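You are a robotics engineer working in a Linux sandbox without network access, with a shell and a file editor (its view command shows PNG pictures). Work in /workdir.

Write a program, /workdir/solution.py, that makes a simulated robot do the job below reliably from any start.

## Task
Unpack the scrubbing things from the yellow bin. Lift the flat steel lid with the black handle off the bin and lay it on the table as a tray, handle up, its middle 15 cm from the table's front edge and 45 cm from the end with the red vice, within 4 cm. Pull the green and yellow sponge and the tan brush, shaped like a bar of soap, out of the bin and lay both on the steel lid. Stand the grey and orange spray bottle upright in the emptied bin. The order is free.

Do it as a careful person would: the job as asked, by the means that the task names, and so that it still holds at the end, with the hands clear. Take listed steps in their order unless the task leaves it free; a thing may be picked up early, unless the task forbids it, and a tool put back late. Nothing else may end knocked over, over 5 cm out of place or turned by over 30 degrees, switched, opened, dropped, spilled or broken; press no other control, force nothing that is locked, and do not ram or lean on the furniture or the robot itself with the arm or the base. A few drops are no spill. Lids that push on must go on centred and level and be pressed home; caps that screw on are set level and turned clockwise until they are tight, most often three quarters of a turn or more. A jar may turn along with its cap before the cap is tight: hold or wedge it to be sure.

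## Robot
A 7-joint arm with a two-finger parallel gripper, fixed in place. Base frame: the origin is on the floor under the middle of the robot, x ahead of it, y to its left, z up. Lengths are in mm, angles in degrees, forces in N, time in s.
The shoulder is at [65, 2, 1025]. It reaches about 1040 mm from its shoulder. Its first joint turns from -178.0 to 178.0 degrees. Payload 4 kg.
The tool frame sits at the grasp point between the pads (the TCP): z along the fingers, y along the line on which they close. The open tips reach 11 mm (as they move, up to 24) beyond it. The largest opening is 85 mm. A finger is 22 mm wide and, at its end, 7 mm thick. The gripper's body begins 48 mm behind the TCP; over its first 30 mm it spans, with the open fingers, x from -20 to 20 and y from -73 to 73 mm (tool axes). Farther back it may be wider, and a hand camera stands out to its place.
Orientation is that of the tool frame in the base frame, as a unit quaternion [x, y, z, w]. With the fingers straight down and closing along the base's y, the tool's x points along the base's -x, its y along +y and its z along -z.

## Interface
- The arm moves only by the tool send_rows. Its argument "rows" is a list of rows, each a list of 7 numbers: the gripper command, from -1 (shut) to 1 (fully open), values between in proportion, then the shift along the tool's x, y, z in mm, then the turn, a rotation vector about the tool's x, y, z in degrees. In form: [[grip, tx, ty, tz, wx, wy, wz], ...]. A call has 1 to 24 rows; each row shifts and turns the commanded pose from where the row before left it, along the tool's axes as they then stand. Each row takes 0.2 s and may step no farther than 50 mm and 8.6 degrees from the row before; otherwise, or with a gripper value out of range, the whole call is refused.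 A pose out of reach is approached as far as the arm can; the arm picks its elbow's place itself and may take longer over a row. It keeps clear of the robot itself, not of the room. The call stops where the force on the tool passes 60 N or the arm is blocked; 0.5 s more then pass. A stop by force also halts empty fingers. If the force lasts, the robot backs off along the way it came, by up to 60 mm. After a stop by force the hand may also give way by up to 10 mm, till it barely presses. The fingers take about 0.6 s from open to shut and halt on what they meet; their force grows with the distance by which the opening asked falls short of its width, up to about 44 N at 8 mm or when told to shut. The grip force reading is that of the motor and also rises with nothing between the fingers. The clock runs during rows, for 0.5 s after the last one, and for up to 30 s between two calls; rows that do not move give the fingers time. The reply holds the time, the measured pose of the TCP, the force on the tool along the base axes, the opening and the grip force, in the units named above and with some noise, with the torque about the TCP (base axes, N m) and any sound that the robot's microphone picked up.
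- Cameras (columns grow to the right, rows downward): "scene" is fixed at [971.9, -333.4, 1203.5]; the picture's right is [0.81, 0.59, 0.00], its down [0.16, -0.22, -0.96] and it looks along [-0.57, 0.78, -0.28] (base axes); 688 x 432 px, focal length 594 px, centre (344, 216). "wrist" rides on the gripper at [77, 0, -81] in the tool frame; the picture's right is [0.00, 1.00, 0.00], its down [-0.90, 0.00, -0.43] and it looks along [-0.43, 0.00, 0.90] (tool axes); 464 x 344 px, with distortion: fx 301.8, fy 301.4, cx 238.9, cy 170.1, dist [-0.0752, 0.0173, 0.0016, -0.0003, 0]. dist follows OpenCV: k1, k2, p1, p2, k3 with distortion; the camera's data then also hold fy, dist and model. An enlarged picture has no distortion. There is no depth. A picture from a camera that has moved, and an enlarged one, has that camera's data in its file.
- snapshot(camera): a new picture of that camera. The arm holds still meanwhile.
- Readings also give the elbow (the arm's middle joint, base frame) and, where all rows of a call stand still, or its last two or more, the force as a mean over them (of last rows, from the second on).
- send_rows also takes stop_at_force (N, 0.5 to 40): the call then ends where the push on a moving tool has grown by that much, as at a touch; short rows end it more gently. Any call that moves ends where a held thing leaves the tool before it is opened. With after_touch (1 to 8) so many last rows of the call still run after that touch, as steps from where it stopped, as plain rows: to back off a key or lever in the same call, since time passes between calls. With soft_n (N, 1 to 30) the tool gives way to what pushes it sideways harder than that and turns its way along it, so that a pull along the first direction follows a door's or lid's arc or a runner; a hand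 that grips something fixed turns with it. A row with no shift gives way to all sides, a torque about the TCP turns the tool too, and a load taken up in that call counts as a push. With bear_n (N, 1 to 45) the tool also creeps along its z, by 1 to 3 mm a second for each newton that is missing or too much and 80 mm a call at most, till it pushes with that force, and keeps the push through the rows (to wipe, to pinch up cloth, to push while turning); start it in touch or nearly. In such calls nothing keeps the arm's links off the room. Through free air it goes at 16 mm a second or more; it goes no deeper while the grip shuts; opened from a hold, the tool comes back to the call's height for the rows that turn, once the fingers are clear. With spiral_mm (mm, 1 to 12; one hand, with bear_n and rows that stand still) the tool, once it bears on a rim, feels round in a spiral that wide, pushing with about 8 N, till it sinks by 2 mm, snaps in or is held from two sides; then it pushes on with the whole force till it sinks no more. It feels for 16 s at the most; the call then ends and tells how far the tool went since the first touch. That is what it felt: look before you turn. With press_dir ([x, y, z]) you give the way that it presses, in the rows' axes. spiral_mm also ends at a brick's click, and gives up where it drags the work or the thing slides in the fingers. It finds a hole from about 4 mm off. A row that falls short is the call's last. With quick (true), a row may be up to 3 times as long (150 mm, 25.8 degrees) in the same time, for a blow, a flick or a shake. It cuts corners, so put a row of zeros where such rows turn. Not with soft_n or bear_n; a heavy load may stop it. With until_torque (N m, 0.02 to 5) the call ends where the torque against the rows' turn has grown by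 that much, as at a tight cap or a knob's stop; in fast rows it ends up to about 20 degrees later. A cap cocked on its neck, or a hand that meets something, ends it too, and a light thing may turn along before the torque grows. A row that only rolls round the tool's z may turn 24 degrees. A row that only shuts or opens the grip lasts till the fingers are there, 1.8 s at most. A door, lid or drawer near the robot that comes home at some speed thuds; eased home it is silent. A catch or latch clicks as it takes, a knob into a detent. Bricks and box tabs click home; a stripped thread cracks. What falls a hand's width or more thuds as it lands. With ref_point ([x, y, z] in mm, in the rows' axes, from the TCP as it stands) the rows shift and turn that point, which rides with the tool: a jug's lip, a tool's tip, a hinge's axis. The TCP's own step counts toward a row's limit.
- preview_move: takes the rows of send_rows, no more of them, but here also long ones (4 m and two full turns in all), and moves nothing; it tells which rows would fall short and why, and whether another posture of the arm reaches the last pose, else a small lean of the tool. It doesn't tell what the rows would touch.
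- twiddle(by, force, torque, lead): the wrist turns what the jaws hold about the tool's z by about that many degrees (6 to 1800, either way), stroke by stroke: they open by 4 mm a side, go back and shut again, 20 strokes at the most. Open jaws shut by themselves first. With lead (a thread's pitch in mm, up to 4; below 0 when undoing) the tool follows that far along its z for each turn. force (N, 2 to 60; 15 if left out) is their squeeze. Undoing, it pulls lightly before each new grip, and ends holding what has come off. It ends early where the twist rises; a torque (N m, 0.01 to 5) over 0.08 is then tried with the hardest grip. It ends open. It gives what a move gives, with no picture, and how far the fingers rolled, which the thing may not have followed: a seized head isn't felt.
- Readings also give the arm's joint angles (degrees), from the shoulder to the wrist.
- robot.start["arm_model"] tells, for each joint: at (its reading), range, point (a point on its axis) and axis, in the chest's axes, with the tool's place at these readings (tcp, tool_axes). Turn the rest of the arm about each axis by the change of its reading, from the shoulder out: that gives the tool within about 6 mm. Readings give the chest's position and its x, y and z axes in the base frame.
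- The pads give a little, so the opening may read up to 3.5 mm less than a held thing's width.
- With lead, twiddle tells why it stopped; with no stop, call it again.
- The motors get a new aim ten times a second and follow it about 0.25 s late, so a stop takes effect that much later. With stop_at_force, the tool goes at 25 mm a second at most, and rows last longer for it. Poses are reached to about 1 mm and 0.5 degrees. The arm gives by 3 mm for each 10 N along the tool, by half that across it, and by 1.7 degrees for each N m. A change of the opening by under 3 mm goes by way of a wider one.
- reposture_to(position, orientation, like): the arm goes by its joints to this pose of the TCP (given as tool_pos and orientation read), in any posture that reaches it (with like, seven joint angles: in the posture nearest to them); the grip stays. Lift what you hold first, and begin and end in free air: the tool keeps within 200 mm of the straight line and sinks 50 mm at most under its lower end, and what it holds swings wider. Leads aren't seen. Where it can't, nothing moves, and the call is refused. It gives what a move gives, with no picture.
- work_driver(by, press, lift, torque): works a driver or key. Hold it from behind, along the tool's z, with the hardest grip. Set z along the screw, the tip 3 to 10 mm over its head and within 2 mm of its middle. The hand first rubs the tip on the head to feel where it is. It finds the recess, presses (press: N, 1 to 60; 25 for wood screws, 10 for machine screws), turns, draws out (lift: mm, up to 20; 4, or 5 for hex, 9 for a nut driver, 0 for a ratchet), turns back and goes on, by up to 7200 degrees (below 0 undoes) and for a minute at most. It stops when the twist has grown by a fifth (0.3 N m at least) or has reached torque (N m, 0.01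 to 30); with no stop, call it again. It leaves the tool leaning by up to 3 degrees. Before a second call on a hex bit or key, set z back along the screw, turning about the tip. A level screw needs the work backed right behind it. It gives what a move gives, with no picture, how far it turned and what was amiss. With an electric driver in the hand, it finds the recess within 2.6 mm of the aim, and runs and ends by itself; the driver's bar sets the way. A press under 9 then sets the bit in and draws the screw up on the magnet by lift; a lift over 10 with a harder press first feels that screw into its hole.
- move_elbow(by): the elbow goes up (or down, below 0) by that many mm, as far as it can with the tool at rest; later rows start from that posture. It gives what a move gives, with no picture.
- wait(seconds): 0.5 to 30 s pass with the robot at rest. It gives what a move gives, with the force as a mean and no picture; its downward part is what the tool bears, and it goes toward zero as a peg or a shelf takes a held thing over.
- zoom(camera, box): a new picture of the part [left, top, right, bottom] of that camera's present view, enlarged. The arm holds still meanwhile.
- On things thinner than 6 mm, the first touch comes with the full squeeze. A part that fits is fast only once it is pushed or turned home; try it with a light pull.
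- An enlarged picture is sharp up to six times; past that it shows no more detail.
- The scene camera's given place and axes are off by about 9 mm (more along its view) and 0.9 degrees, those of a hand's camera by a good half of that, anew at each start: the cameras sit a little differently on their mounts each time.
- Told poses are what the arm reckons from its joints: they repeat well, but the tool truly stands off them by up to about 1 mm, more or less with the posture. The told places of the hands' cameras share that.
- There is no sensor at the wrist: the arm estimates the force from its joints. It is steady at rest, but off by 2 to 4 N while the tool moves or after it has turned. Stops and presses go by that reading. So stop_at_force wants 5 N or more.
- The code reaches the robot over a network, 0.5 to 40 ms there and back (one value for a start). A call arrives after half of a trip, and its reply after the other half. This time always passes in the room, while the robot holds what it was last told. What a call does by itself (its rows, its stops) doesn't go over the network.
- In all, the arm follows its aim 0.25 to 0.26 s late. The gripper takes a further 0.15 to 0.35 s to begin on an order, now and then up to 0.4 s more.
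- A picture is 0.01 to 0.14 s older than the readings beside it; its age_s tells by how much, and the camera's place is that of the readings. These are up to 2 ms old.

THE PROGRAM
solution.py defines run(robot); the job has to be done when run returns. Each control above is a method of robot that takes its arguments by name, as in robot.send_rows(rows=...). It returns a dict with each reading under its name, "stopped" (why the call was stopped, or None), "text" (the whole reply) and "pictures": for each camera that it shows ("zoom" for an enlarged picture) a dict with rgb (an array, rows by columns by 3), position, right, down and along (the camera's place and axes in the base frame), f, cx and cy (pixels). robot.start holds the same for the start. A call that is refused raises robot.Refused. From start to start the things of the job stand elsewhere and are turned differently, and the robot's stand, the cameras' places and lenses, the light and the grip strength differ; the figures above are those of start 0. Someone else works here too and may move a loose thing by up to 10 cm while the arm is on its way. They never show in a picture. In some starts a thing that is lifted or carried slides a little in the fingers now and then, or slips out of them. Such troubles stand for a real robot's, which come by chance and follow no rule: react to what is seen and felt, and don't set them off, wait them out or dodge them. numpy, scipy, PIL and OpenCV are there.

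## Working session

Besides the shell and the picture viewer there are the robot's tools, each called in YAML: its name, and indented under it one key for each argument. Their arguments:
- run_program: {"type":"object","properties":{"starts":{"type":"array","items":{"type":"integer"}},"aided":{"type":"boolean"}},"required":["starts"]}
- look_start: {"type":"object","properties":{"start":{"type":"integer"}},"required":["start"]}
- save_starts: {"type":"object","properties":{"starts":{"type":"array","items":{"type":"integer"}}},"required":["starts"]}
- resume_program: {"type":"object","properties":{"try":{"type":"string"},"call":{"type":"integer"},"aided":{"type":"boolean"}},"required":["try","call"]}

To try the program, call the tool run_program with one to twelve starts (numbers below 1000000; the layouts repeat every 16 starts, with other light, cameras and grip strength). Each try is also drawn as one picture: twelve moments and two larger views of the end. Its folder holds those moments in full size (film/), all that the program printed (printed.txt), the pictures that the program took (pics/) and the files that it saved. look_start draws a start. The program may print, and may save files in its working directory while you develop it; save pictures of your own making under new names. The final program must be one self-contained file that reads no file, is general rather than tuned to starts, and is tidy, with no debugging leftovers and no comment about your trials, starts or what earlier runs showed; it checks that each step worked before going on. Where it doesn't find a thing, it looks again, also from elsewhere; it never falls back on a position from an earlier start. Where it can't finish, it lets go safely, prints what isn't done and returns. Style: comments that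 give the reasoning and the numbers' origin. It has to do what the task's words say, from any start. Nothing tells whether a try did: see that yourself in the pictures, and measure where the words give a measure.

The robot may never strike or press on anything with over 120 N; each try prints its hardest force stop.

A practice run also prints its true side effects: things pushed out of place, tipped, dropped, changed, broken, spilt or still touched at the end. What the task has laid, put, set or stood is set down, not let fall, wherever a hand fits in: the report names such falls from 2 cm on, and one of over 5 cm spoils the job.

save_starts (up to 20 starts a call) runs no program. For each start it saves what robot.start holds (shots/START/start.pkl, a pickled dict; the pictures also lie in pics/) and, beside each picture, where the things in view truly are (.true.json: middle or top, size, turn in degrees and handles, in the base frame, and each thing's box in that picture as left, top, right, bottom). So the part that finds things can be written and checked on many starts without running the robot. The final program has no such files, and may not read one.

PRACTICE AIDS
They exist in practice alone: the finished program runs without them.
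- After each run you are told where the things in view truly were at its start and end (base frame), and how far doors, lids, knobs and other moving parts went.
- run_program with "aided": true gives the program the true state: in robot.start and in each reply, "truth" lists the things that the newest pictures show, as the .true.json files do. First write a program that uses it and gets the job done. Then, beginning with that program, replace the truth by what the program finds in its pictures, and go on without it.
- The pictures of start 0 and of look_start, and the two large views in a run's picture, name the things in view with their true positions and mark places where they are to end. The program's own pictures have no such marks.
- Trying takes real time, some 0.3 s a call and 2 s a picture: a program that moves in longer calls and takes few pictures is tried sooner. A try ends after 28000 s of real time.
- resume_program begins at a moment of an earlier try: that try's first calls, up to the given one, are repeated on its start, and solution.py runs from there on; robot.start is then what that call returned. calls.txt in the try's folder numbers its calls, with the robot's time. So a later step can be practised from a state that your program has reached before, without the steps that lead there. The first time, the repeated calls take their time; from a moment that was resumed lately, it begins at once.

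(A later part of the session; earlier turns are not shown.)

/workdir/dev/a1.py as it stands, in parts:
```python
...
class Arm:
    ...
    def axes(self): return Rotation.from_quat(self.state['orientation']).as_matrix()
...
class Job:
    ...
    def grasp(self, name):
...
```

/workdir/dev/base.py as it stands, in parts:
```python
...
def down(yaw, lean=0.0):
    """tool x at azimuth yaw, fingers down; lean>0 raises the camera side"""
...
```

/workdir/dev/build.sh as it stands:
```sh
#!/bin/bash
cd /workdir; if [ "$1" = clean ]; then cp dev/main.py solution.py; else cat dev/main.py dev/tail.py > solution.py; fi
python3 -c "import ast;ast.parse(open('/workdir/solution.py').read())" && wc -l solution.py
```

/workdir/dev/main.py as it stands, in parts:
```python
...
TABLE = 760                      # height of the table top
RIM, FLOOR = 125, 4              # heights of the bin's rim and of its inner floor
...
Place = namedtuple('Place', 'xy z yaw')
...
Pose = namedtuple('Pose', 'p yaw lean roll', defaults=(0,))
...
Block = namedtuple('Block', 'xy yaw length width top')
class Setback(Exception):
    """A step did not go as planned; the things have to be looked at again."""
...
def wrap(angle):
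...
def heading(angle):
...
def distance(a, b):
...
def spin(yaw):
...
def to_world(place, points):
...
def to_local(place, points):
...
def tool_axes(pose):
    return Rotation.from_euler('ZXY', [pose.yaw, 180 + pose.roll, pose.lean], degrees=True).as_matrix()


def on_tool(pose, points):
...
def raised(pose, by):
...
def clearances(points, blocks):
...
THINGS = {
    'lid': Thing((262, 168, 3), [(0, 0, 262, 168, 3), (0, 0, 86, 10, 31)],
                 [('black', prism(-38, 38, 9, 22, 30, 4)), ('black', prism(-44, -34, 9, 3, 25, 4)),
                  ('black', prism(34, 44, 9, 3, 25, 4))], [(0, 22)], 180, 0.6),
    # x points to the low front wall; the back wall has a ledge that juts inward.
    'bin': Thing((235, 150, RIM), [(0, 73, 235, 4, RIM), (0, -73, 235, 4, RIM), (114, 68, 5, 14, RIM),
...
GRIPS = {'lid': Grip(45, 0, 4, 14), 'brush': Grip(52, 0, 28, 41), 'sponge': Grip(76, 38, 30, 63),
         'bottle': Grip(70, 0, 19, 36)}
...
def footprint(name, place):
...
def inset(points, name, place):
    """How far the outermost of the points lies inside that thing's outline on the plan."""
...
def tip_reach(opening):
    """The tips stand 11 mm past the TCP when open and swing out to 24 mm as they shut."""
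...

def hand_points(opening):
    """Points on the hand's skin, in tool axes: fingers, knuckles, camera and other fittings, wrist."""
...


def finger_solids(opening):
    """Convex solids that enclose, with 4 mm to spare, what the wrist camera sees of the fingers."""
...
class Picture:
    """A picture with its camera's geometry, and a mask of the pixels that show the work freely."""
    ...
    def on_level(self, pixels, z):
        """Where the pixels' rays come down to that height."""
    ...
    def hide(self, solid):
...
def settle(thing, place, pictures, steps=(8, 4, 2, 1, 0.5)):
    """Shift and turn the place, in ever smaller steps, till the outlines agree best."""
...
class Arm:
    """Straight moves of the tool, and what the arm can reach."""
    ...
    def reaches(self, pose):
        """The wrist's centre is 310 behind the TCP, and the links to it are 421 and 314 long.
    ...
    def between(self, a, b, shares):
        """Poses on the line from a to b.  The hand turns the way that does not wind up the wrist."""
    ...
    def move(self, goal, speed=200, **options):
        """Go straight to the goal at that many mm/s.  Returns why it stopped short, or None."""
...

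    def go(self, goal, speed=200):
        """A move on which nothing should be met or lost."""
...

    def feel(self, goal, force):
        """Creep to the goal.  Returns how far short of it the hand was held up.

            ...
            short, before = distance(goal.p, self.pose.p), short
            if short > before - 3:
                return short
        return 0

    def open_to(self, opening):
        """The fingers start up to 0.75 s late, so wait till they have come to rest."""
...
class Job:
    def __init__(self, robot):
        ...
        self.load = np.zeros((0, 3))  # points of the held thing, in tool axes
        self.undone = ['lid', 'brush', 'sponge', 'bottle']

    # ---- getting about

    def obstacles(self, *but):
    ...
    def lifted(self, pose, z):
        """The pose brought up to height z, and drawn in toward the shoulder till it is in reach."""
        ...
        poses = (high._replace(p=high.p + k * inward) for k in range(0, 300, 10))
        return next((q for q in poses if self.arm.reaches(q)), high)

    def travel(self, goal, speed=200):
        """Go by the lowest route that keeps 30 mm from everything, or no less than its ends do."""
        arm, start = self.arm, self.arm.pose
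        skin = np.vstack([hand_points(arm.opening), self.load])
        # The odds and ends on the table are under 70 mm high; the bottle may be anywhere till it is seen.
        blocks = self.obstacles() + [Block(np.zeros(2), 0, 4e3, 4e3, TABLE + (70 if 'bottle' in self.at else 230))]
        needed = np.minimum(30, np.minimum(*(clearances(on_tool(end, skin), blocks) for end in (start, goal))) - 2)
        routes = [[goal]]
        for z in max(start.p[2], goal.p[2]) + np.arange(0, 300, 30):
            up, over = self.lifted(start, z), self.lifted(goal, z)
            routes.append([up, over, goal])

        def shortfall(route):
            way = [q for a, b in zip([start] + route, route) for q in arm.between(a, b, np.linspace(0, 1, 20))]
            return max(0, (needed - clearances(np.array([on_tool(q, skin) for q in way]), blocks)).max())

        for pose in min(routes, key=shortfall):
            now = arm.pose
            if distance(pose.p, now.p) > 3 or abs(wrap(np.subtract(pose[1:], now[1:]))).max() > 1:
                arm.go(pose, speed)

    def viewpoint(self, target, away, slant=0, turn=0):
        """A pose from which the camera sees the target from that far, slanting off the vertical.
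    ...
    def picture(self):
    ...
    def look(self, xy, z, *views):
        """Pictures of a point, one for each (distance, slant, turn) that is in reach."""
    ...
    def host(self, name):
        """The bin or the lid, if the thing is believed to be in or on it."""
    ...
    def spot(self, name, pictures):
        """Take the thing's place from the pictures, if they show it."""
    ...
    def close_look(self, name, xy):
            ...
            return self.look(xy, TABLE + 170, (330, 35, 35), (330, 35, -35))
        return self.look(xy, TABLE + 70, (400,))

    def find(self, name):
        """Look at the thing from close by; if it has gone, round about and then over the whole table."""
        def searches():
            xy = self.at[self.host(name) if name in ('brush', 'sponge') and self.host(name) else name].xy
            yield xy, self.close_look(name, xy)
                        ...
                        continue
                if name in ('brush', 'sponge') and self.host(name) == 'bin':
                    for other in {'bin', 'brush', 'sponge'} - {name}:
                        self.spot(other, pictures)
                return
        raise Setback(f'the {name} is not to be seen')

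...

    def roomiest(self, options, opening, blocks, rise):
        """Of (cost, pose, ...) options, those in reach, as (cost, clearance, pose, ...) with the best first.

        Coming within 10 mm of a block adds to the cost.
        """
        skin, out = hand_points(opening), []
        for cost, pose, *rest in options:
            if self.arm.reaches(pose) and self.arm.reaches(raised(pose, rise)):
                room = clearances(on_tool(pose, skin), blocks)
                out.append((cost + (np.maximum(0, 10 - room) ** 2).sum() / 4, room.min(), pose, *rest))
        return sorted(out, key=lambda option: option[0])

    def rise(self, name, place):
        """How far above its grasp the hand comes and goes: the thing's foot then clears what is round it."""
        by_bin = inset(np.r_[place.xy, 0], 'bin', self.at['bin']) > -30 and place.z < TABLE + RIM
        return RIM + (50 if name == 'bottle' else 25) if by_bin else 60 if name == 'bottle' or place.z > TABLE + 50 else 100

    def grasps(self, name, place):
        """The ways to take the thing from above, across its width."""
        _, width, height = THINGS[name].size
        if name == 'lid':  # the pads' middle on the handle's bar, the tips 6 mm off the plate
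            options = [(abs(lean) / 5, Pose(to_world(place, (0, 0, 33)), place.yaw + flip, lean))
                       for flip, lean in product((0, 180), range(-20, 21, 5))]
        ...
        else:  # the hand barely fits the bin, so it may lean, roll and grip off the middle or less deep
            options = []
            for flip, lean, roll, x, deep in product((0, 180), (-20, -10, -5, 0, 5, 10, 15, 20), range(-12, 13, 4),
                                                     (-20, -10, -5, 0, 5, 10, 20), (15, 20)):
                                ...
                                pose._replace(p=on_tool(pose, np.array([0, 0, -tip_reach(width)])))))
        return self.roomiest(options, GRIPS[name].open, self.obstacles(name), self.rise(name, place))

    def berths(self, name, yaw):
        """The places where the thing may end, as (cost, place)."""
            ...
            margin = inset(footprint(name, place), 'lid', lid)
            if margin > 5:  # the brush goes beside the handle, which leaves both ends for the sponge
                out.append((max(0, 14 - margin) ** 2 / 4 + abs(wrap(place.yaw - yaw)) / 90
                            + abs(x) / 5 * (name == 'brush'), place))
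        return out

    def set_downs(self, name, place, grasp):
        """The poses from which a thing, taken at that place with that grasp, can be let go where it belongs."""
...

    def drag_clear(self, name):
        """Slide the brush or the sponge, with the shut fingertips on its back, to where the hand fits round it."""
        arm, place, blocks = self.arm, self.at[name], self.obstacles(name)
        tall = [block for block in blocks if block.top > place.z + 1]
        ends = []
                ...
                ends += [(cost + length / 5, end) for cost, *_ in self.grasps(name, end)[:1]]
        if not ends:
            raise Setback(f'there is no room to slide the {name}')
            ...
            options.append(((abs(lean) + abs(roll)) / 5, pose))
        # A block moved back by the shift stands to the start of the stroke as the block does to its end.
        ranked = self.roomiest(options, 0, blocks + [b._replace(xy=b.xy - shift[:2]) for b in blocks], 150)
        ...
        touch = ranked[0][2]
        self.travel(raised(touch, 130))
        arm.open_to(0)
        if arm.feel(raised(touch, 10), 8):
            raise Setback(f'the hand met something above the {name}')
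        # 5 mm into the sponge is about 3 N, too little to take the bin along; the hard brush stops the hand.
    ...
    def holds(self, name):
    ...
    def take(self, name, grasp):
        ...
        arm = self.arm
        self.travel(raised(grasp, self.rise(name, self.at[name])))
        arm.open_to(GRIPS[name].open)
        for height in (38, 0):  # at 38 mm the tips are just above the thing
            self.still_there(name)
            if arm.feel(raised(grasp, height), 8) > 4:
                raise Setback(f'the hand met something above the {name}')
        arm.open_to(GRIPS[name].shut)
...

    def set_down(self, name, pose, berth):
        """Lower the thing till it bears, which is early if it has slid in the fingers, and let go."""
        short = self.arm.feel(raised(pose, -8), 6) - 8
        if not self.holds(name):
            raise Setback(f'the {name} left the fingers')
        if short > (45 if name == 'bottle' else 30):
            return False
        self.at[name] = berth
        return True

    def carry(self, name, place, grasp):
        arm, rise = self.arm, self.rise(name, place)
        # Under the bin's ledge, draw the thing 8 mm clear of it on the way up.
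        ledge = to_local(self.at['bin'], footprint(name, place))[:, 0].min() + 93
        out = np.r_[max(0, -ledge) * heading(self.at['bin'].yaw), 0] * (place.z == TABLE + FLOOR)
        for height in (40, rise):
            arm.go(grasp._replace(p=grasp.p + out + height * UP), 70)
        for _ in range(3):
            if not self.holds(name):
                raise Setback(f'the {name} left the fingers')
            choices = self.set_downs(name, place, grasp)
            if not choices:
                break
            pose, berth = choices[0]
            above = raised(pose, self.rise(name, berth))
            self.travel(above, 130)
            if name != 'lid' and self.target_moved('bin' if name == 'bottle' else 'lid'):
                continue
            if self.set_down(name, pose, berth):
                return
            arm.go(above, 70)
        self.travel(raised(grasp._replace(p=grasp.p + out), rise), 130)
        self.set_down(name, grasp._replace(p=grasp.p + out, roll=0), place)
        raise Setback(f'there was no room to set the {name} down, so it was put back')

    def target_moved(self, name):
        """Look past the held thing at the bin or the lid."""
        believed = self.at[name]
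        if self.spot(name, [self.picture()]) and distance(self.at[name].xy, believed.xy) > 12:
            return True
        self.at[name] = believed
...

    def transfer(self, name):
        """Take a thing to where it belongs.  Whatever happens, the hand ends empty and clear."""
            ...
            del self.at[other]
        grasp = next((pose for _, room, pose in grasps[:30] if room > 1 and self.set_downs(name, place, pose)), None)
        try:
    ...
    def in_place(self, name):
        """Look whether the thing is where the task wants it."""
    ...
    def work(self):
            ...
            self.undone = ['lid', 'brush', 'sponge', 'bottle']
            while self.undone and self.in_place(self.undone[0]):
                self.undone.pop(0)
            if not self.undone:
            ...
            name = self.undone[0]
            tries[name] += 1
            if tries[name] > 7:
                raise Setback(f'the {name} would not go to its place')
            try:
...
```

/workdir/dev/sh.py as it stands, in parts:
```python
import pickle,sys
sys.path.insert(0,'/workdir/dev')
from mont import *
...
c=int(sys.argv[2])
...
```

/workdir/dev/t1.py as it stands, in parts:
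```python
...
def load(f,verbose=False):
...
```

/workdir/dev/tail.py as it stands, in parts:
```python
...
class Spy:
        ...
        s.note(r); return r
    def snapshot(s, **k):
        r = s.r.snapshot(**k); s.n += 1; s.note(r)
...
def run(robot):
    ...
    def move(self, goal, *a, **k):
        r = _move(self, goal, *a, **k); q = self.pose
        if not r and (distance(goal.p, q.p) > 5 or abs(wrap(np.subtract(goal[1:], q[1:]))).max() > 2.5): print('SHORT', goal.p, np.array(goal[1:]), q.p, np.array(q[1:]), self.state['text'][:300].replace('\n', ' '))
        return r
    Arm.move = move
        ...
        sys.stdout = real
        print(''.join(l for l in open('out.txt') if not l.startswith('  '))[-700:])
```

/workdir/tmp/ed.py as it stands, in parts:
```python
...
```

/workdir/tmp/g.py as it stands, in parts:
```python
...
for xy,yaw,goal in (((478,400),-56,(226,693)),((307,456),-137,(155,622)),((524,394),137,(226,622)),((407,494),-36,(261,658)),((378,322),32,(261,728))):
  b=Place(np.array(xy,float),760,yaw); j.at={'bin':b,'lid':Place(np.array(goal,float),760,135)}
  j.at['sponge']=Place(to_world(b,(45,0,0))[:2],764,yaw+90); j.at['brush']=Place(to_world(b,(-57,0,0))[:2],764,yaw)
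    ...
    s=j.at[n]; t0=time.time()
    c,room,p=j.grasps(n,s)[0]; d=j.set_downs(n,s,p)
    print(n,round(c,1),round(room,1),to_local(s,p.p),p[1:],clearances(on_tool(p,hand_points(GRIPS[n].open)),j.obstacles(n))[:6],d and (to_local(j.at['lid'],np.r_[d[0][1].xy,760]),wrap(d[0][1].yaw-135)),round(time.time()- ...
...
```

```bash
cd /workdir && grep -v "pic \|open_to\|find/look\|locate lid" runs/013_start10/out.txt | grep -B7 -A14 "Looking again" | cut -c1-220; echo ======; grep -B8 -A8 "SHORT \[ 184" runs/013_start6/out.txt | cut -c1-200;  echo ======; grep -v "pic \|open_to\|find/look\|locate lid" runs/013_start9/out.txt | tail -32 | cut -c1-200
```

```text
  #66 t=142.1 carry [341.0, 411.9, 950.8] F [-2.0, -1.0, -0.8] w 36.0 29.2 [ 21  62 -92  84  66  98  55]  
      truth parts brush [341.0, 413.0, 821.0] -> [340.0, 412.0, 931.0] -19.0 1 rel [ -1.   0. -20.]
  #67 t=144.0 carry/travel [340.7, 412.9, 980.1] F [-1.2, -1.4, -0.6] w 36.0 29.0 [ 22  60 -94  80  65 101  57]  
      truth parts brush [340.0, 412.0, 931.0] -> [340.0, 413.0, 961.0] -19.0 1 rel [ -1.   0. -19.]
  #68 t=147.1 carry/travel [174.1, 584.7, 981.1] F [-3.1, -0.1, 0.8] w 0.0 22.5 [ 59  62 -80  50  65 105  34] stopped in row 13: the held thing left the tool; the commanded pose is now the measured one 
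      truth parts brush [340.0, 413.0, 961.0] -> [200.0, 550.0, 783.0] -32.0 0 rel [  26.  -35. -198.]
  #70 t=149.5  [177.4, 584.5, 981.1] F [-1.6, -1.3, 0.8] w 52.0 0.0 [ 59  62 -80  50  65 105  34]  
Looking again: stopped in row 13: the held thing left the tool; the commanded pose is now the measured one.
    locate brush 762 0.91 (array([201. , 547.3]), 148.6) true ([200.0, 550.0, 783.0], -32.0)
    locate brush 762 0.90 (array([201.8, 548.3]), 148.6) true ([200.0, 550.0, 783.0], -32.0)
  #77 t=163.5 take/travel [201.7, 548.9, 899.6] F [-2.2, -1.7, 0.9] w 84.8 0.0 [ 46  68 -85  71  67  93  33]  
    still 0.75 [1. 1. 0.] -1.2
  #80 t=168.6 take/feel [201.9, 548.2, 836.2] F [1.5, -0.4, 1.2] w 52.0 0.1 [ 44  72 -82  76  71  87  30]  
    still 0.61 [2. 1. 0.] 0.0
  #82 t=171.0 take/feel [201.8, 548.4, 799.4] F [0.4, 1.2, -0.8] w 52.0 0.1 [ 44  76 -80  77  74  84  30]  
  #85 t=175.8 carry [201.5, 547.8, 839.9] F [0.8, -1.7, -3.0] w 36.0 28.9 [ 44  72 -82  75  70  87  31]  
      truth parts brush [200.0, 549.0, 783.0] -> [199.0, 549.0, 824.0] -31.0 0 rel [ -2.   1. -16.]
  #86 t=178.0 carry [201.4, 548.5, 899.0] F [1.5, 0.5, -2.0] w 36.0 28.5 [ 45  67 -84  71  67  92  33]  
      truth parts brush [199.0, 549.0, 824.0] -> [199.0, 550.0, 883.0] -31.0 0 rel [ -2.   2. -16.]
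  #87 t=180.5 carry/travel [118.9, 646.7, 898.7] F [0.1, -1.7, -2.4] w 36.0 28.7 [ 66  71 -79  46  69  96  25]  
      truth parts brush [199.0, 550.0, 883.0] -> [117.0, 648.0, 882.0] -44.0 1 rel [ -2.   1. -17.]
  #89 t=187.5 carry/set_down/feel [119.2, 646.7, 802.5] F [-1.4, 0.3, 0.5] w 36.0 28.8 [ 64  77 -76  53  72  87  21] stopped in row 24: the force on the tool changed by as much as was asked; the commanded pose now lies o
--
  #143 t=293.2 carry/travel [582.3, 209.3, 1148.2] F [0.9, 0.0, -5.9] w 24.0 29.2 [  8  49 -73  29  54 118   1]  
      truth degreaser spray [628.0, 230.0, 932.0] -> [590.0, 215.0, 1052.0] -140.0 0 rel [  8.   6. -96.]
  #144 t=295.8 carry/travel [443.2, 342.4, 1149.3] F [-0.4, 1.0, -1.2] w 0.0 21.9 [ 18  42 -72  47  43 111  -4] stopped in row 11: the held thing left the tool; the commanded pose is now the measured one 
      truth degreaser spray [590.0, 215.0, 1052.0] -> [526.0, 276.0, 874.0] -128.0 8 rel [  83.  -66. -275.]
      truth degreaser spray [526.0, 276.0, 874.0] -> [517.0, 284.0, 873.0] -128.0 2 rel [  72.  -56. -276.]
  #146 t=298.3  [445.0, 340.2, 1148.8] F [0.2, -1.3, -0.9] w 70.0 0.0 [ 18  42 -72  47  43 111  -4]  
      truth degreaser spray [517.0, 284.0, 873.0] -> [516.0, 285.0, 873.0] -128.0 1 rel [  71.  -55. -276.]
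Looking again: stopped in row 11: the held thing left the tool; the commanded pose is now the measured one.
      truth degreaser spray [516.0, 285.0, 873.0] -> [514.0, 286.0, 872.0] -128.0 0 rel [ 366. -349. -257.]
    locate brush 762 0.90 (array([118.5, 647.9]), 135.4) true ([118.0, 648.0, 783.0], -44.0)
    locate sponge 762 0.82 (array([224.7, 617.2]), 45.9) true ([223.0, 617.0, 782.0], None)
    locate sponge 762 0.77 (array([223.2, 617.6]), 45.0) true ([223.0, 617.0, 782.0], None)
    locate bin 760 0.68 (array([384.7, 398.3]), -19.4) true ([383.0, 399.0, 822.0], 71.0)
    locate bottle 762 0.38 (array([508.4, 279.7]), 51.8) true ([514.0, 286.0, 872.0], -128.0)
    locate bottle 762 0.38 (array([509.2, 281. ]), 54.9) true ([514.0, 286.0, 872.0], -128.0)
  #164 t=337.0 take/travel [509.1, 280.1, 1028.9] F [-0.4, 1.6, -1.2] w 85.2 0.1 [-131  -35 -143   66  -20   85   40]  
    still 0.29 [0. 0. 0.] -3.1
  #167 t=340.1 take/feel [509.4, 280.8, 1007.5] F [-0.1, -0.7, -0.1] w 70.0 0.0 [-131  -36 -143   69  -21   82   41]  
    still 0.25 [0. 0. 0.] -3.1
  #169 t=342.5 take/feel [509.0, 281.2, 968.6] F [1.5, 0.9, 0.5] w 70.0 0.1 [-131  -37 -144   74  -22   75   42]  
  #172 t=347.3 carry [509.4, 280.9, 1008.3] F [0.6, -0.6, -6.8] w 24.0 28.6 [-131  -36 -142   69  -21   82   41]  
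      truth degreaser spray [513.0, 287.0, 872.0] -> [513.0, 286.0, 912.0] -125.0 1 rel [  4.   5. -96.]
======
  #41 t=81.5 carry [332.7, 474.5, 958.1] F [0.4, 0.0, -3.0] w 7.6 31.6 [ 82  40  42  73 -26  76  14]  
      truth bath lid [334.0, 475.0, 901.0] -> [333.0, 475.0, 940.0] -126.0 0 rel [  0.   0. -18.]
  #42 t=83.0 carry [333.5, 474.7, 978.5] F [-0.9, -0.4, -3.1] w 7.6 32.0 [ 81  39  42  70 -25  79  13]  
      truth bath lid [333.0, 475.0, 940.0] -> [334.0, 475.0, 961.0] -126.0 0 rel [  0.   0. -18.]
  #43 t=87.4 carry/travel [231.5, 301.3, 1248.0] F [0.9, -0.5, -2.6] w 7.6 31.8 [ 88   8  35  62  -5 112   0]  
      truth bath lid [334.0, 475.0, 961.0] -> [232.0, 302.0, 1230.0] -126.0 0 rel [  0.   1. -18.]
  #44 t=89.8 carry/travel [216.6, 424.1, 1246.5] F [0.1, -1.0, -3.2] w 7.6 31.1 [ 71  24   3  38  -1 117  12]  
      truth bath lid [232.0, 302.0, 1230.0] -> [217.0, 425.0, 1229.0] -99.0 1 rel [  0.   1. -18.]
SHORT [ 184.   668.6 1248.5] [134.5   0.    0. ] [ 216.6  424.1 1246.5] [81.   0.4 -0.5] time_s: 89.8 tool_pos: [216.6, 424.1, 1246.5] orientation: [0.76, 0.649, 0.005, 0.001] contact_force: [0.1, -1.
  #45 t=94.5 carry/travel [181.3, 669.2, 893.1] F [-2.1, -0.3, -3.7] w 7.6 32.0 [77 61 -8 34  7 85 52]  
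      truth bath lid [217.0, 425.0, 1229.0] -> [181.0, 670.0, 875.0] -46.0 0 rel [ -0.   1. -18.]
  #46 t=99.8 carry/set_down/feel [184.8, 669.1, 793.1] F [0.6, -0.8, 2.8] w 7.6 31.5 [77 66 -7 43  6 72 52]  
      truth bath lid [181.0, 670.0, 875.0] -> [184.0, 669.0, 776.0] -46.0 0 rel [ -1.  -0. -17.]
  #47 t=100.8 carry/set_down/feel [184.9, 670.3, 793.5] F [-0.2, -1.4, -0.4] w 7.6 31.9 [77 66 -7 42  6 72 53] stopped in row 1: the force on the tool changed by as much as was asked; the commanded po
      truth bath lid [184.0, 669.0, 776.0] -> [185.0, 671.0, 776.0] -46.0 0 rel [  0.   1. -18.]
  #48 t=101.8 carry/set_down/feel [184.9, 669.0, 793.2] F [-0.3, 0.0, 0.2] w 7.6 31.5 [77 65 -7 43  7 72 53] stopped in row 2: the force on the tool changed by as much as was asked; the commanded pose
      truth bath lid [185.0, 671.0, 776.0] -> [184.0, 669.0, 776.0] -45.0 0 rel [ -1.   0. -17.]
======
    still 0.39 [0. 0. 0.] -1.0
  #118 t=250.3 take/feel [603.9, 64.8, 969.6] F [1.4, -0.9, 0.0] w 70.1 0.1 [-142  -59  -92   69  -60   99   -3]  
  #121 t=255.3 carry [603.0, 64.4, 1008.8] F [0.5, -1.9, -6.7] w 24.0 37.4 [-144  -56  -91   64  -59  103   -5]  
      truth degreaser spray [611.0, 59.0, 872.0] -> [610.0, 59.0, 912.0] 143.0 0 rel [  7.  -5. -97.]
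  #122 t=256.9 carry [603.6, 63.6, 1028.7] F [1.4, -3.0, -7.5] w 24.0 37.2 [-144  -55  -91   62  -58  105   -6]  
      truth degreaser spray [610.0, 59.0, 912.0] -> [611.0, 58.0, 932.0] 143.0 0 rel [  7.  -6. -97.]
  #123 t=259.4 carry/travel [604.2, 63.6, 1148.8] F [0.1, -2.5, -7.5] w 24.0 36.5 [-156  -46 -103   36  -52  118  -20]  
      truth degreaser spray [611.0, 58.0, 932.0] -> [610.0, 59.0, 1047.0] 143.0 1 rel [   6.   -5. -102.]
  #124 t=263.1 carry/travel [404.3, 330.8, 1146.4] F [1.2, -2.3, -5.9] w 24.0 37.1 [-105  -40  -95   57  -44  112  -50]  
      truth degreaser spray [610.0, 59.0, 1047.0] -> [409.0, 326.0, 1045.0] 141.0 1 rel [   5.   -5. -101.]
    locate bin 760 0.58 (array([388.4, 343.7]), 141.8) true ([405.0, 330.0, 822.0], 51.0)
  #126 t=265.1 carry/travel [388.6, 343.3, 1148.3] F [2.5, -2.2, -6.7] w 24.0 36.7 [-102  -40  -94   57  -44  112  -52]  
      truth degreaser spray [409.0, 326.0, 1045.0] -> [395.0, 338.0, 1047.0] 141.0 1 rel [   6.   -5. -101.]
    locate bin 760 0.58 (array([375.2, 356. ]), 141.3) true ([405.0, 330.0, 822.0], 51.0)
  #128 t=266.9 carry/travel [375.5, 355.8, 1147.9] F [1.3, -1.9, -7.5] w 24.0 36.5 [-100  -38  -98   57  -41  111  -55]  
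      truth degreaser spray [395.0, 338.0, 1047.0] -> [381.0, 351.0, 1047.0] 141.0 1 rel [   6.   -5. -101.]
    locate bin 760 0.48 (array([405.7, 330.5]), 321.3) true ([405.0, 330.0, 822.0], 51.0)
  #130 t=273.0 carry/set_down/feel [375.4, 356.2, 1041.9] F [0.9, -0.4, -2.6] w 24.0 36.9 [-94 -43 -98  76 -43  95 -50]  
      truth degreaser spray [380.0, 351.0, 1047.0] -> [381.0, 351.0, 940.0] 141.0 1 rel [   6.   -5. -102.]
  #131 t=276.6 carry/set_down/feel [375.2, 355.8, 983.9] F [-1.3, 0.8, -6.4] w 24.0 36.2 [-94 -46 -99  84 -46  88 -46] stopped in row 16: the force on the tool changed by as much as was asked; the com
      truth degreaser spray [381.0, 351.0, 940.0] -> [380.0, 351.0, 877.0] 141.0 1 rel [   5.   -5. -107.]
  #132 t=277.7 carry/set_down/feel [375.3, 355.9, 983.9] F [1.0, 0.7, -4.9] w 24.0 37.0 [-94 -47 -99  83 -46  88 -46] stopped in row 2: the force on the tool changed by as much as was asked; the comma
      truth degreaser spray [381.0, 351.0, 877.0] -> [379.0, 352.0, 876.0] 142.0 0 rel [   4.   -4. -108.]
  #134 t=281.1  [375.1, 355.5, 1040.0] F [0.7, 0.8, -0.6] w 70.8 0.0 [-94 -43 -97  76 -43  95 -49]  
    locate brush 762 0.92 (array([118.4, 587.5]), 135.7) true ([119.0, 588.0, 783.0], -45.0)
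    locate sponge 762 0.83 (array([235.5, 580.9]), 46.3) true ([235.0, 579.0, 782.0], None)
    locate sponge 762 0.76 (array([234.9, 580.1]), 45.9) true ([235.0, 579.0, 782.0], None)
    locate bin 760 0.71 (array([405.7, 331.1]), 321.6) true ([405.0, 330.0, 822.0], 51.0)
SHORT [ 209.   316.2 1090.1] [13.5 53.   0. ] [ 243.6  285.7 1088.9] [29.6 53.2 -0.2] time_s: 302.3 tool_pos: [243.6, 285.7, 1088.9] orientation: [0.864, 0.229, 0.433, -0.113] contact_force: [2.5, -2.
    locate bottle 762 0.40 (array([373. , 357.8]), 323.2) true ([379.0, 352.0, 876.0], 142.0)
Done: the lid is on the table with the brush and the sponge on it, and the bottle stands in the bin.
GOAL [155.8 623. ] true [155. 622.]
```

```bash
cd /workdir && cat > tmp/t3.py <<'E'
import sys,pickle,glob; sys.path.insert(0,'dev')
from main import *
np.set_printoptions(precision=2,suppress=True,linewidth=220)
for r in sorted(glob.glob('runs/01[23]*')):
    D=pickle.load(open(r+'/log.pkl','rb')); L=D['log']; out=[]
    for i,l in enumerate(L):
        T=l['truth']
        if 'parts bin' not in T or 'bath lid' not in T or T['bath lid']['centre'][2]>800 or 'still' in l['who']: continue
        b=T['parts bin']; P=Place(np.array(b['centre'][:2],float),760,b['yaw']-90)
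        p=Picture(l['pic'],D['cast'],D['mount'])
        if distance(p.on_level([[238,130]],830)[0,:2],P.xy)>40 or p.axes[2,2]>-.9: continue
        pose=Arm(type('R',(),dict(start=l['last']))).pose
        for solid in finger_solids(l['last']['gripper_width']): p.hide(on_tool(pose,solid))
        a=settle(THINGS['bin'],P,[p]); f=settle(THINGS['bin'],P._replace(yaw=P.yaw+180),[p],(16,8,4,2,1,.5))
        out.append('%d:%.2f/%.2f(%d)'%(i,a[0],f[0],distance(f[1].xy,P.xy)))
    print(r[5:],*out)
E
python3 tmp/t3.py; python3 dev/sh.py runs/013_start10 4 22 23 24 25 50 51 52 53
```

```text
012_start0 18:0.78/0.69(20) 24:0.80/0.65(19) 32:0.79/0.65(19) 42:0.77/0.63(20)
012_start1
012_start4 18:0.78/0.66(18) 24:0.78/0.74(20) 31:0.78/0.75(21) 36:0.74/0.70(10) 40:0.78/0.75(21)
012_start8 18:0.66/0.62(19) 24:0.67/0.53(17) 29:0.66/0.52(17) 37:0.67/0.53(17) 47:0.67/0.54(17)
013_start1 17:0.83/0.72(20) 23:0.82/0.72(21) 30:0.83/0.71(21) 39:0.83/0.73(20)
013_start10 18:0.68/0.64(17) 29:0.73/0.57(16) 37:0.71/0.56(17) 46:0.67/0.53(16) 58:0.71/0.55(16)
013_start2 18:0.83/0.73(18) 22:0.83/0.72(18) 24:0.83/0.71(18) 26:0.83/0.70(18) 28:0.84/0.72(18) 30:0.85/0.72(19) 32:0.85/0.72(18) 36:0.85/0.73(18)
013_start3 18:0.70/0.63(19) 24:0.70/0.55(18) 32:0.70/0.56(18) 37:0.71/0.56(18) 42:0.68/0.54(18)
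013_start5 18:0.73/0.61(21) 24:0.73/0.63(21) 31:0.72/0.63(21) 40:0.75/0.66(21)
013_start6 17:0.82/0.75(17) 23:0.82/0.70(19) 30:0.78/0.66(20) 39:0.78/0.64(19)
013_start7 18:0.80/0.73(21) 24:0.82/0.69(20) 32:0.82/0.69(20) 42:0.79/0.65(19)
013_start9 18:0.72/0.66(20) 24:0.73/0.53(23) 32:0.73/0.56(18) 44:0.71/0.56(17)
```

View /workdir/tmp/a.png

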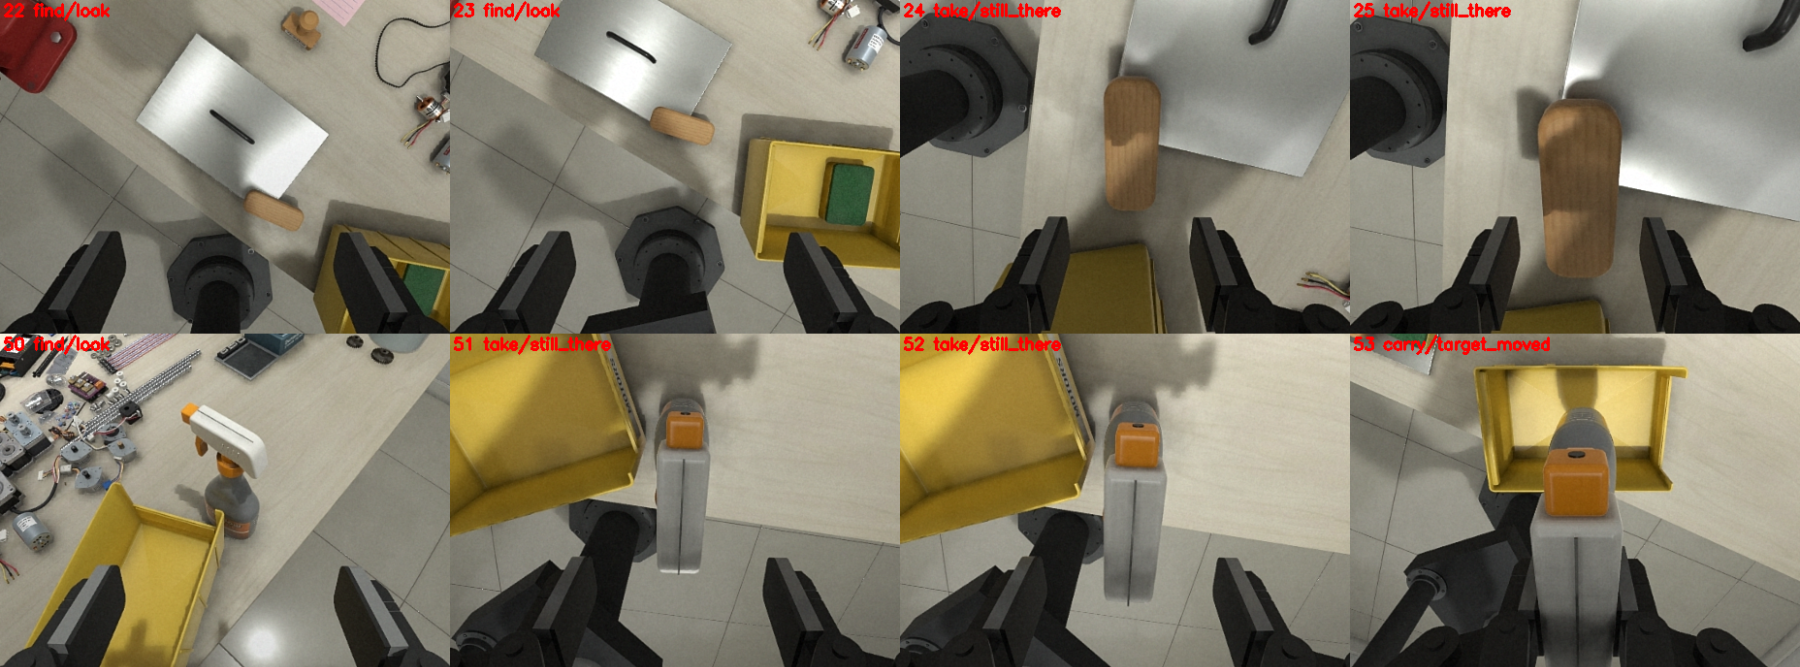

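```bash
cd /workdir && cp dev/main.py dev/main_013.py && cat > tmp/ed2.py <<'E'
exec(open('/workdir/tmp/ed.py').read())
rep('''    return Rotation.from_euler('ZXY', [pose.yaw, 180 + pose.roll, pose.lean], degrees=True).as_matrix()
''','''    (c, s), (a, b) = heading(pose.roll), heading(pose.lean)
    return spin(pose.yaw) @ np.array([[a, 0, b], [-s * b, -c, s * a], [c * b, -s, -c * a]])
''')
cut('    def go(self, goal','    def feel(self','''    def is_at(self, goal, within=6):
        turn = Rotation.from_matrix(tool_axes(self.pose).T @ tool_axes(goal)).magnitude()
        return distance(goal.p, self.pose.p) < within and np.degrees(turn) < within / 2

    def go(self, goal, speed=200):
        """A move on which nothing should be met or lost.  Returns whether the hand got there.

        An elbow that has drifted sideways runs the wrist into its stops, so it is raised for a second try.
        """
        for again in (False, True):
            if again:
                self.state = self.robot.move_elbow(by=400)
            stopped = self.move(goal, speed)
            if stopped:
                raise Setback(stopped)
            if self.is_at(goal):
                return True
        return False

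''')
rep('''            if short > before - 3:
                return short
        return 0
''','''            if short > before - 3:
                break
        return distance(goal.p, self.pose.p)
''')
rep("return next((q for q in poses if self.arm.reaches(q)), high)","return next((q for q in poses if self.arm.reaches(q)), pose)")
cut('    def travel(self','    def viewpoint','''    def travel(self, goal, speed=200):
        """Go by the lowest route that keeps 30 mm from everything, or no less than its ends do.

        Returns whether the hand got there.
        """
        arm, start = self.arm, self.arm.pose
        skin = np.vstack([hand_points(arm.opening), self.load])
        # The odds and ends on the table are under 70 mm high; the bottle may be anywhere till it is seen.
        blocks = self.obstacles() + [Block(np.zeros(2), 0, 4e3, 4e3, TABLE + (70 if 'bottle' in self.at else 230))]
        needed = np.minimum(30, np.minimum(*(clearances(on_tool(end, skin), blocks) for end in (start, goal))) - 2)
        routes = [[start, goal]] + [[start, self.lifted(start, z), self.lifted(goal, z), goal]
                                    for z in max(start.p[2], goal.p[2]) + np.arange(0, 300, 30)]

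        def cost(route):
            way = [q for a, b in zip(route, route[1:]) for q in arm.between(a, b, np.linspace(0, 1, 20))]
            shortfall = (needed - clearances(np.array([on_tool(q, skin) for q in way]), blocks)).max()
            return max(0, shortfall) + max(q.p[2] for q in route) / 50

        return all(arm.is_at(pose, 3) or arm.go(pose, speed) for pose in min(routes, key=cost)[1:])

''')
rep('''        return self.look(xy, TABLE + 70, (400,))
''','''        # From straight above, the bin's low front looks much like its back.
        return self.look(xy, TABLE + 70, *[(420, 32)] * (name == 'bin'), (400,))
''')
rep('''        def searches():
''','''        if name in ('brush', 'sponge') and self.host(name) == 'bin':
            self.find('bin')

        def searches():
''')
rep("for other in {'bin', 'brush', 'sponge'} - {name}:\n                        self.spot(other, pictures)","self.spot('sponge' if name == 'brush' else 'brush', pictures)")
cut('    def roomiest(self','    def rise(self','''    def roomiest(self, options, opening, blocks, rise):
        """Of (cost, pose, ...) options, those in reach, as (cost, clearance, pose, ...) with the best first.

        Coming within 10 mm of a block adds to the cost, and so does being like a pose that has failed.
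        """
        skin, top, out = hand_points(opening), max(block.top for block in blocks) + 10, []
        for cost, pose, *rest in options:
            if self.arm.reaches(pose) and self.arm.reaches(raised(pose, rise)):
                points = on_tool(pose, skin)
                near = [block for block in blocks if distance(block.xy, pose.p[:2]) < 200 + block.length]
                room = clearances(points[points[:, 2] < max(top, points[:, 2].min() + 1)], near)
                cost += sum(30 for failed in self.failed if distance(failed.p, pose.p) < 12
                            and abs(wrap(np.subtract(failed[1:], pose[1:]))).max() < 8)
                out.append((cost + (np.maximum(0, 10 - room) ** 2).sum() / 4, room.min(), pose, *rest))
        return sorted(out, key=lambda option: option[0])

''')
rep("        self.undone = ['lid', 'brush', 'sponge', 'bottle']\n\n    # ---- getting","""        self.failed = []      # poses that the hand did not get to
        self.fallen = set()   # things that left the fingers and have not been set down since
        self.undone = ['lid', 'brush', 'sponge', 'bottle']

    # ---- getting""")
rep("the tips 6 mm off the plate","the tips 4 mm off the plate")
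rep("to_world(place, (0, 0, 33))","to_world(place, (0, 0, 31))")
cut("            for flip, lean, roll, x, deep in product","        return self.roomiest(options, GRIPS","""            for flip, lean, roll, x, gap in product((0, 180), (-20, -10, -5, 0, 5, 10, 15, 20), range(-12, 13, 4),
                                                    (-20, -10, -5, 0, 5, 10, 20), (6, 13)):
                pose = tips_at(to_world(place, (x, 0, gap)), width, place.yaw + flip, lean, roll)
                options.append((abs(lean) / 5 + abs(roll) / 2 + x * x / 20 + gap, pose))
""")
rep("        _, width, height = THINGS[name].size\n","        width = THINGS[name].size[1]\n")
rep('''def hand_points(opening):''','''def tips_at(point, opening, *angles):
    """The pose that has the fingertips centred over the point, and their lowest corner level with it."""
    pose, reach = Pose(np.zeros(3), *angles), tip_reach(opening)
    tips = on_tool(pose, np.array(list(product((-11, 11), (-opening / 2 - 7, opening / 2 + 7), [reach]))))
    return pose._replace(p=point - np.r_[tips.mean(0)[:2], tips[:, 2].min()])


def hand_points(opening):''')
rep('''            if margin > 5:  # the brush goes beside the handle, which leaves both ends for the sponge
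                out.append((max(0, 14 - margin) ** 2 / 4 + abs(wrap(place.yaw - yaw)) / 90
                            + abs(x) / 5 * (name == 'brush'), place))
''','''            # The brush goes beside the handle, which leaves both ends for the sponge; both keep off the table's edge.
            if margin > 5:
                out.append((max(0, 14 - margin) ** 2 / 4 + abs(wrap(place.yaw - yaw)) / 90 + abs(x) / 5 * (name == 'brush')
                            + to_local(self.goal, np.r_[place.xy, 0])[1] / 25, place))
''')
cut("        tall = [block for block in blocks if block.top > place.z + 1]","        if not ends:","""        others = [block for block in self.obstacles(name, 'bin') if block.top > place.z + 1]
        ends = []
        for turn, length in product(range(0, 360, 45), (15, 30, 45)):
            end = place._replace(xy=place.xy + length * heading(self.at['bin'].yaw + turn))
            outline = footprint(name, end)
            # The bin's floor is 8 mm smaller all round than its rim.
            inside = self.host(name) == 'bin' and inset(outline, 'bin', self.at['bin']) > 10
            if clearances(outline, others if inside else blocks).min() > 0 and (inside or self.host(name) != 'bin'):
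                ends += [(cost + length / 5, end) for cost, *_ in self.grasps(name, end)[:1]]
""")
cut("        options = []\n        for turn, lean, roll in product(range(0, 360, 90)","        # A block moved back","""        top = to_world(place, (0, 0, THINGS[name].size[2]))
        options = [((abs(lean) + abs(roll)) / 5, tips_at(top, 0, self.at['bin'].yaw + turn, lean, roll))
                   for turn, lean, roll in product(range(0, 360, 90), (-10, 0, 10), range(-20, 21, 5))]
""")
rep('''        self.travel(raised(touch, 130))
        arm.open_to(0)
        if arm.feel(raised(touch, 10), 8):
''','''        self.approach(raised(touch, 130), touch)
        arm.open_to(0)
        if arm.feel(raised(touch, 10), 8) > 4:
            self.failed.append(touch)
''')
rep('''    def drag_clear(self, name):''','''    def approach(self, above, pose, speed=200):
        if not self.travel(above, speed):
            self.failed.append(pose)
            raise Setback('the arm does not reach there')

    def drag_clear(self, name):''')
rep("        self.travel(raised(grasp, self.rise(name, self.at[name])))\n","        self.approach(raised(grasp, self.rise(name, self.at[name])), grasp)\n")
rep('''            if arm.feel(raised(grasp, height), 8) > 4:
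''','''            if arm.feel(raised(grasp, height), 8) > 5:
                self.failed.append(grasp)
''')
cut('    def set_down(self','    def transfer(self','''    def set_down(self, name, pose, berth):
        """Lower the thing till it bears, which is early if it has slid in the fingers.  Returns whether it is down."""
        short = self.arm.feel(raised(pose, -8), 6) - 8
        if not self.holds(name):
            raise Setback(f'the {name} left the fingers')
        if short > (45 if name == 'bottle' else 25):
            self.failed.append(pose)
            return False
        self.at[name] = berth
        return True

    def target_moved(self, name):
        """Look past the held thing at the bin or the lid.  Half hidden, the bin may seem 25 mm off."""
        believed = self.at[name]
        if self.spot(name, [self.picture()]) and distance(self.at[name].xy, believed.xy) > (30 if name == 'bin' else 12):
            return True
        self.at[name] = believed
        return False

    def deliver(self, name, place, grasp):
        """Try up to three berths.  Returns whether the thing is down on one."""
        for _ in range(3):
            for pose, berth in self.set_downs(name, place, grasp)[:1]:
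                above = raised(pose, self.rise(name, berth))
                if not self.travel(above, 130):
                    self.failed.append(pose)
                elif name == 'lid' or not self.target_moved('bin' if name == 'bottle' else 'lid'):
                    if self.set_down(name, pose, berth):
                        return True
                    self.arm.go(above, 70)
        return False

    def carry(self, name, place, grasp):
        """Lift the held thing and set it down where it belongs, or else back where it was."""
        arm, rise = self.arm, self.rise(name, place)
        # Under the bin's ledge, draw the thing 8 mm clear of it on the way up.
        ledge = to_local(self.at['bin'], footprint(name, place))[:, 0].min() + 93
        out = grasp._replace(p=grasp.p + np.r_[max(0, -ledge) * heading(self.at['bin'].yaw), 0] * (place.z == TABLE + FLOOR))
        why = f'there was no room to set the {name} down'
        try:
            for height in (40, rise):
                arm.go(raised(out, height), 70)
            if self.holds(name) and self.deliver(name, place, grasp):
                self.fallen.discard(name)
                return
        except Setback as setback:
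            why = str(setback)
        if not self.holds(name):
            self.fallen.add(name)
            raise Setback(f'the {name} left the fingers')
        try:
            self.travel(raised(out, rise), 130)
        finally:
            self.set_down(name, arm.pose._replace(p=np.r_[arm.pose.p[:2], grasp.p[2]]), place)
        raise Setback(why)

''')
rep("grasps[:30]","grasps[:150]")
rep('''            while self.undone and self.in_place(self.undone[0]):
''','''            # What has fallen into its place is set down properly all the same, in one more try.
            while self.undone and self.in_place(self.undone[0]) and self.undone[0] not in self.fallen:
''')
rep("            tries[name] += 1\n","            tries[name] += 1\n            self.fallen.discard(name)\n")
rep("                self.fallen.discard(name)\n                return\n","                return\n")
save()
t=open('/workdir/dev/tail.py').read()
t=t.replace("self.state['text'][:300].replace('\\n', ' '))","np.round(self.state['joint angles']), self.state['text'].split('elbow')[-1][22:260].replace('\\n', ' '))").replace("print('SHORT'","print('  SHORT'")
t=t.replace("    def snapshot(s, **k):","""    def move_elbow(s, **k):
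        r = s.last = s.r.move_elbow(**k); s.n += 1
        print('  #%d ELBOW' % s.n, r['tool_pos'], np.round(r['joint angles']).astype(int), r['stopped'] or ''); s.note(r); return r
    def snapshot(s, **k):""")
t=t.replace("print(''.join(l for l in open('out.txt') if not l.startswith('  '))[-700:])","print(''.join(l[:110].rstrip() + '\\n' for l in open('out.txt') if not l.startswith('  '))[-600:])")
open('/workdir/dev/tail.py','w').write(t)
E
python3 tmp/ed2.py && dev/build.sh && sed -i '/^for r in/,$d' tmp/g.py && python3 - <<'E'
import sys; sys.path.insert(0,'/workdir/dev')
from main import *
p=Pose(np.zeros(3),33,12,-7); print(abs(tool_axes(p)-Rotation.from_euler('ZXY', [33, 173,12], degrees=True).as_matrix()).max())
E
sed -i "s/'lid':Place(np.array(goal,float),760,135)}/'lid':Place(np.array(goal,float),760,135)}; j.goal=j.at['lid']/" tmp/g.py; python3 tmp/g.py
```

```text
1105 solution.py
2.220446049250313e-16
brush 33.5 3.0 [ 5.8  0.  30.4] (124, 15, 0) [ 3.   3.  89.2 89.2 10.  91.5] (array([ 0., 52.,  0.]), -180) 1.0
sponge 26.3 8.9 [13.2  3.8 40.3] (34, -10, -12) [ 8.9 43.5 24.8 62.  56.6 15.1] (array([-60., -40.,   0.]), -180) 0.6
brush 33.5 3.0 [ 5.8 -0.  30.4] (43, 15, 0) [ 3.   3.  89.2 89.2 10.  91.5] (array([ -0., -52.,   0.]), -180) 0.7
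sponge 26.3 8.9 [13.2  3.8 40.3] (-47, -10, -12) [ 8.9 43.5 24.8 62.  56.6 15.1] (array([90., 25.,  0.]), 90) 0.9
brush 33.5 3.0 [ 5.8  0.  30.4] (317, 15, 0) [ 3.   3.  89.2 89.2 10.  91.5] (array([ -0., -52.,   0.]), -180) 0.7
sponge 26.3 8.9 [-13.2   3.8  40.3] (407, -10, 12) [43.5  8.9 62.  24.8 56.6 15.1] (array([90., 25.,  0.]), -90) 0.5
brush 33.5 3.0 [ 5.8  0.  30.4] (144, 15, 0) [ 3.   3.  89.2 89.2 10.  91.5] (array([ 0., 52.,  0.]), -180) 0.9
sponge 26.3 8.9 [13.2  3.8 40.3] (54, -10, -12) [ 8.9 43.5 24.8 62.  56.6 15.1] [] 0.6
brush 33.8 3.0 [ 8.9  0.  29.9] (32, -10, 0) [ 3.   3.  65.2 65.2 11.5 62.6] (array([ 0., 52.,  0.]), -180) 0.5
sponge 26.3 8.9 [-13.2   3.8  40.3] (302, -10, 12) [43.5  8.9 62.  24.8 56.6 15.1] [] 0.6
```

```bash
cd /workdir && sed -i "s/c,room,p=j.grasps(n,s)\[0\]; d=j.set_downs(n,s,p)/k,(c,room,p)=next((k,g) for k,g in enumerate(j.grasps(n,s)[:150]) if g[1]>1 and j.set_downs(n,s,g[2])); d=j.set_downs(n,s,p); print(k,end=' ')/" tmp/g.py; python3 tmp/g.py | tail -4
```

```text
0 brush 33.5 3.0 [ 5.8  0.  30.4] (144, 15, 0) [ 3.   3.  89.2 89.2 10.  91.5] (array([ 0., 52.,  0.]), -180) 0.8
4 sponge 26.7 4.7 [ 3.4  2.5 37.2] (54, 5, -8) [ 4.7 10.5 42.4 41.5 63.2  8.5] (array([90., 25.,  0.]), -90) 0.9
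0 brush 33.8 3.0 [ 8.9  0.  29.9] (32, -10, 0) [ 3.   3.  65.2 65.2 11.5 62.6] (array([ 0., 52.,  0.]), -180) 0.6
4 sponge 26.7 6.5 [-8.4  2.5 37.2] (302, 5, 8) [15.5  6.5 46.3 37.4 63.2  8.5] (array([-90.,   0.,   0.]), 90) 1.2
```

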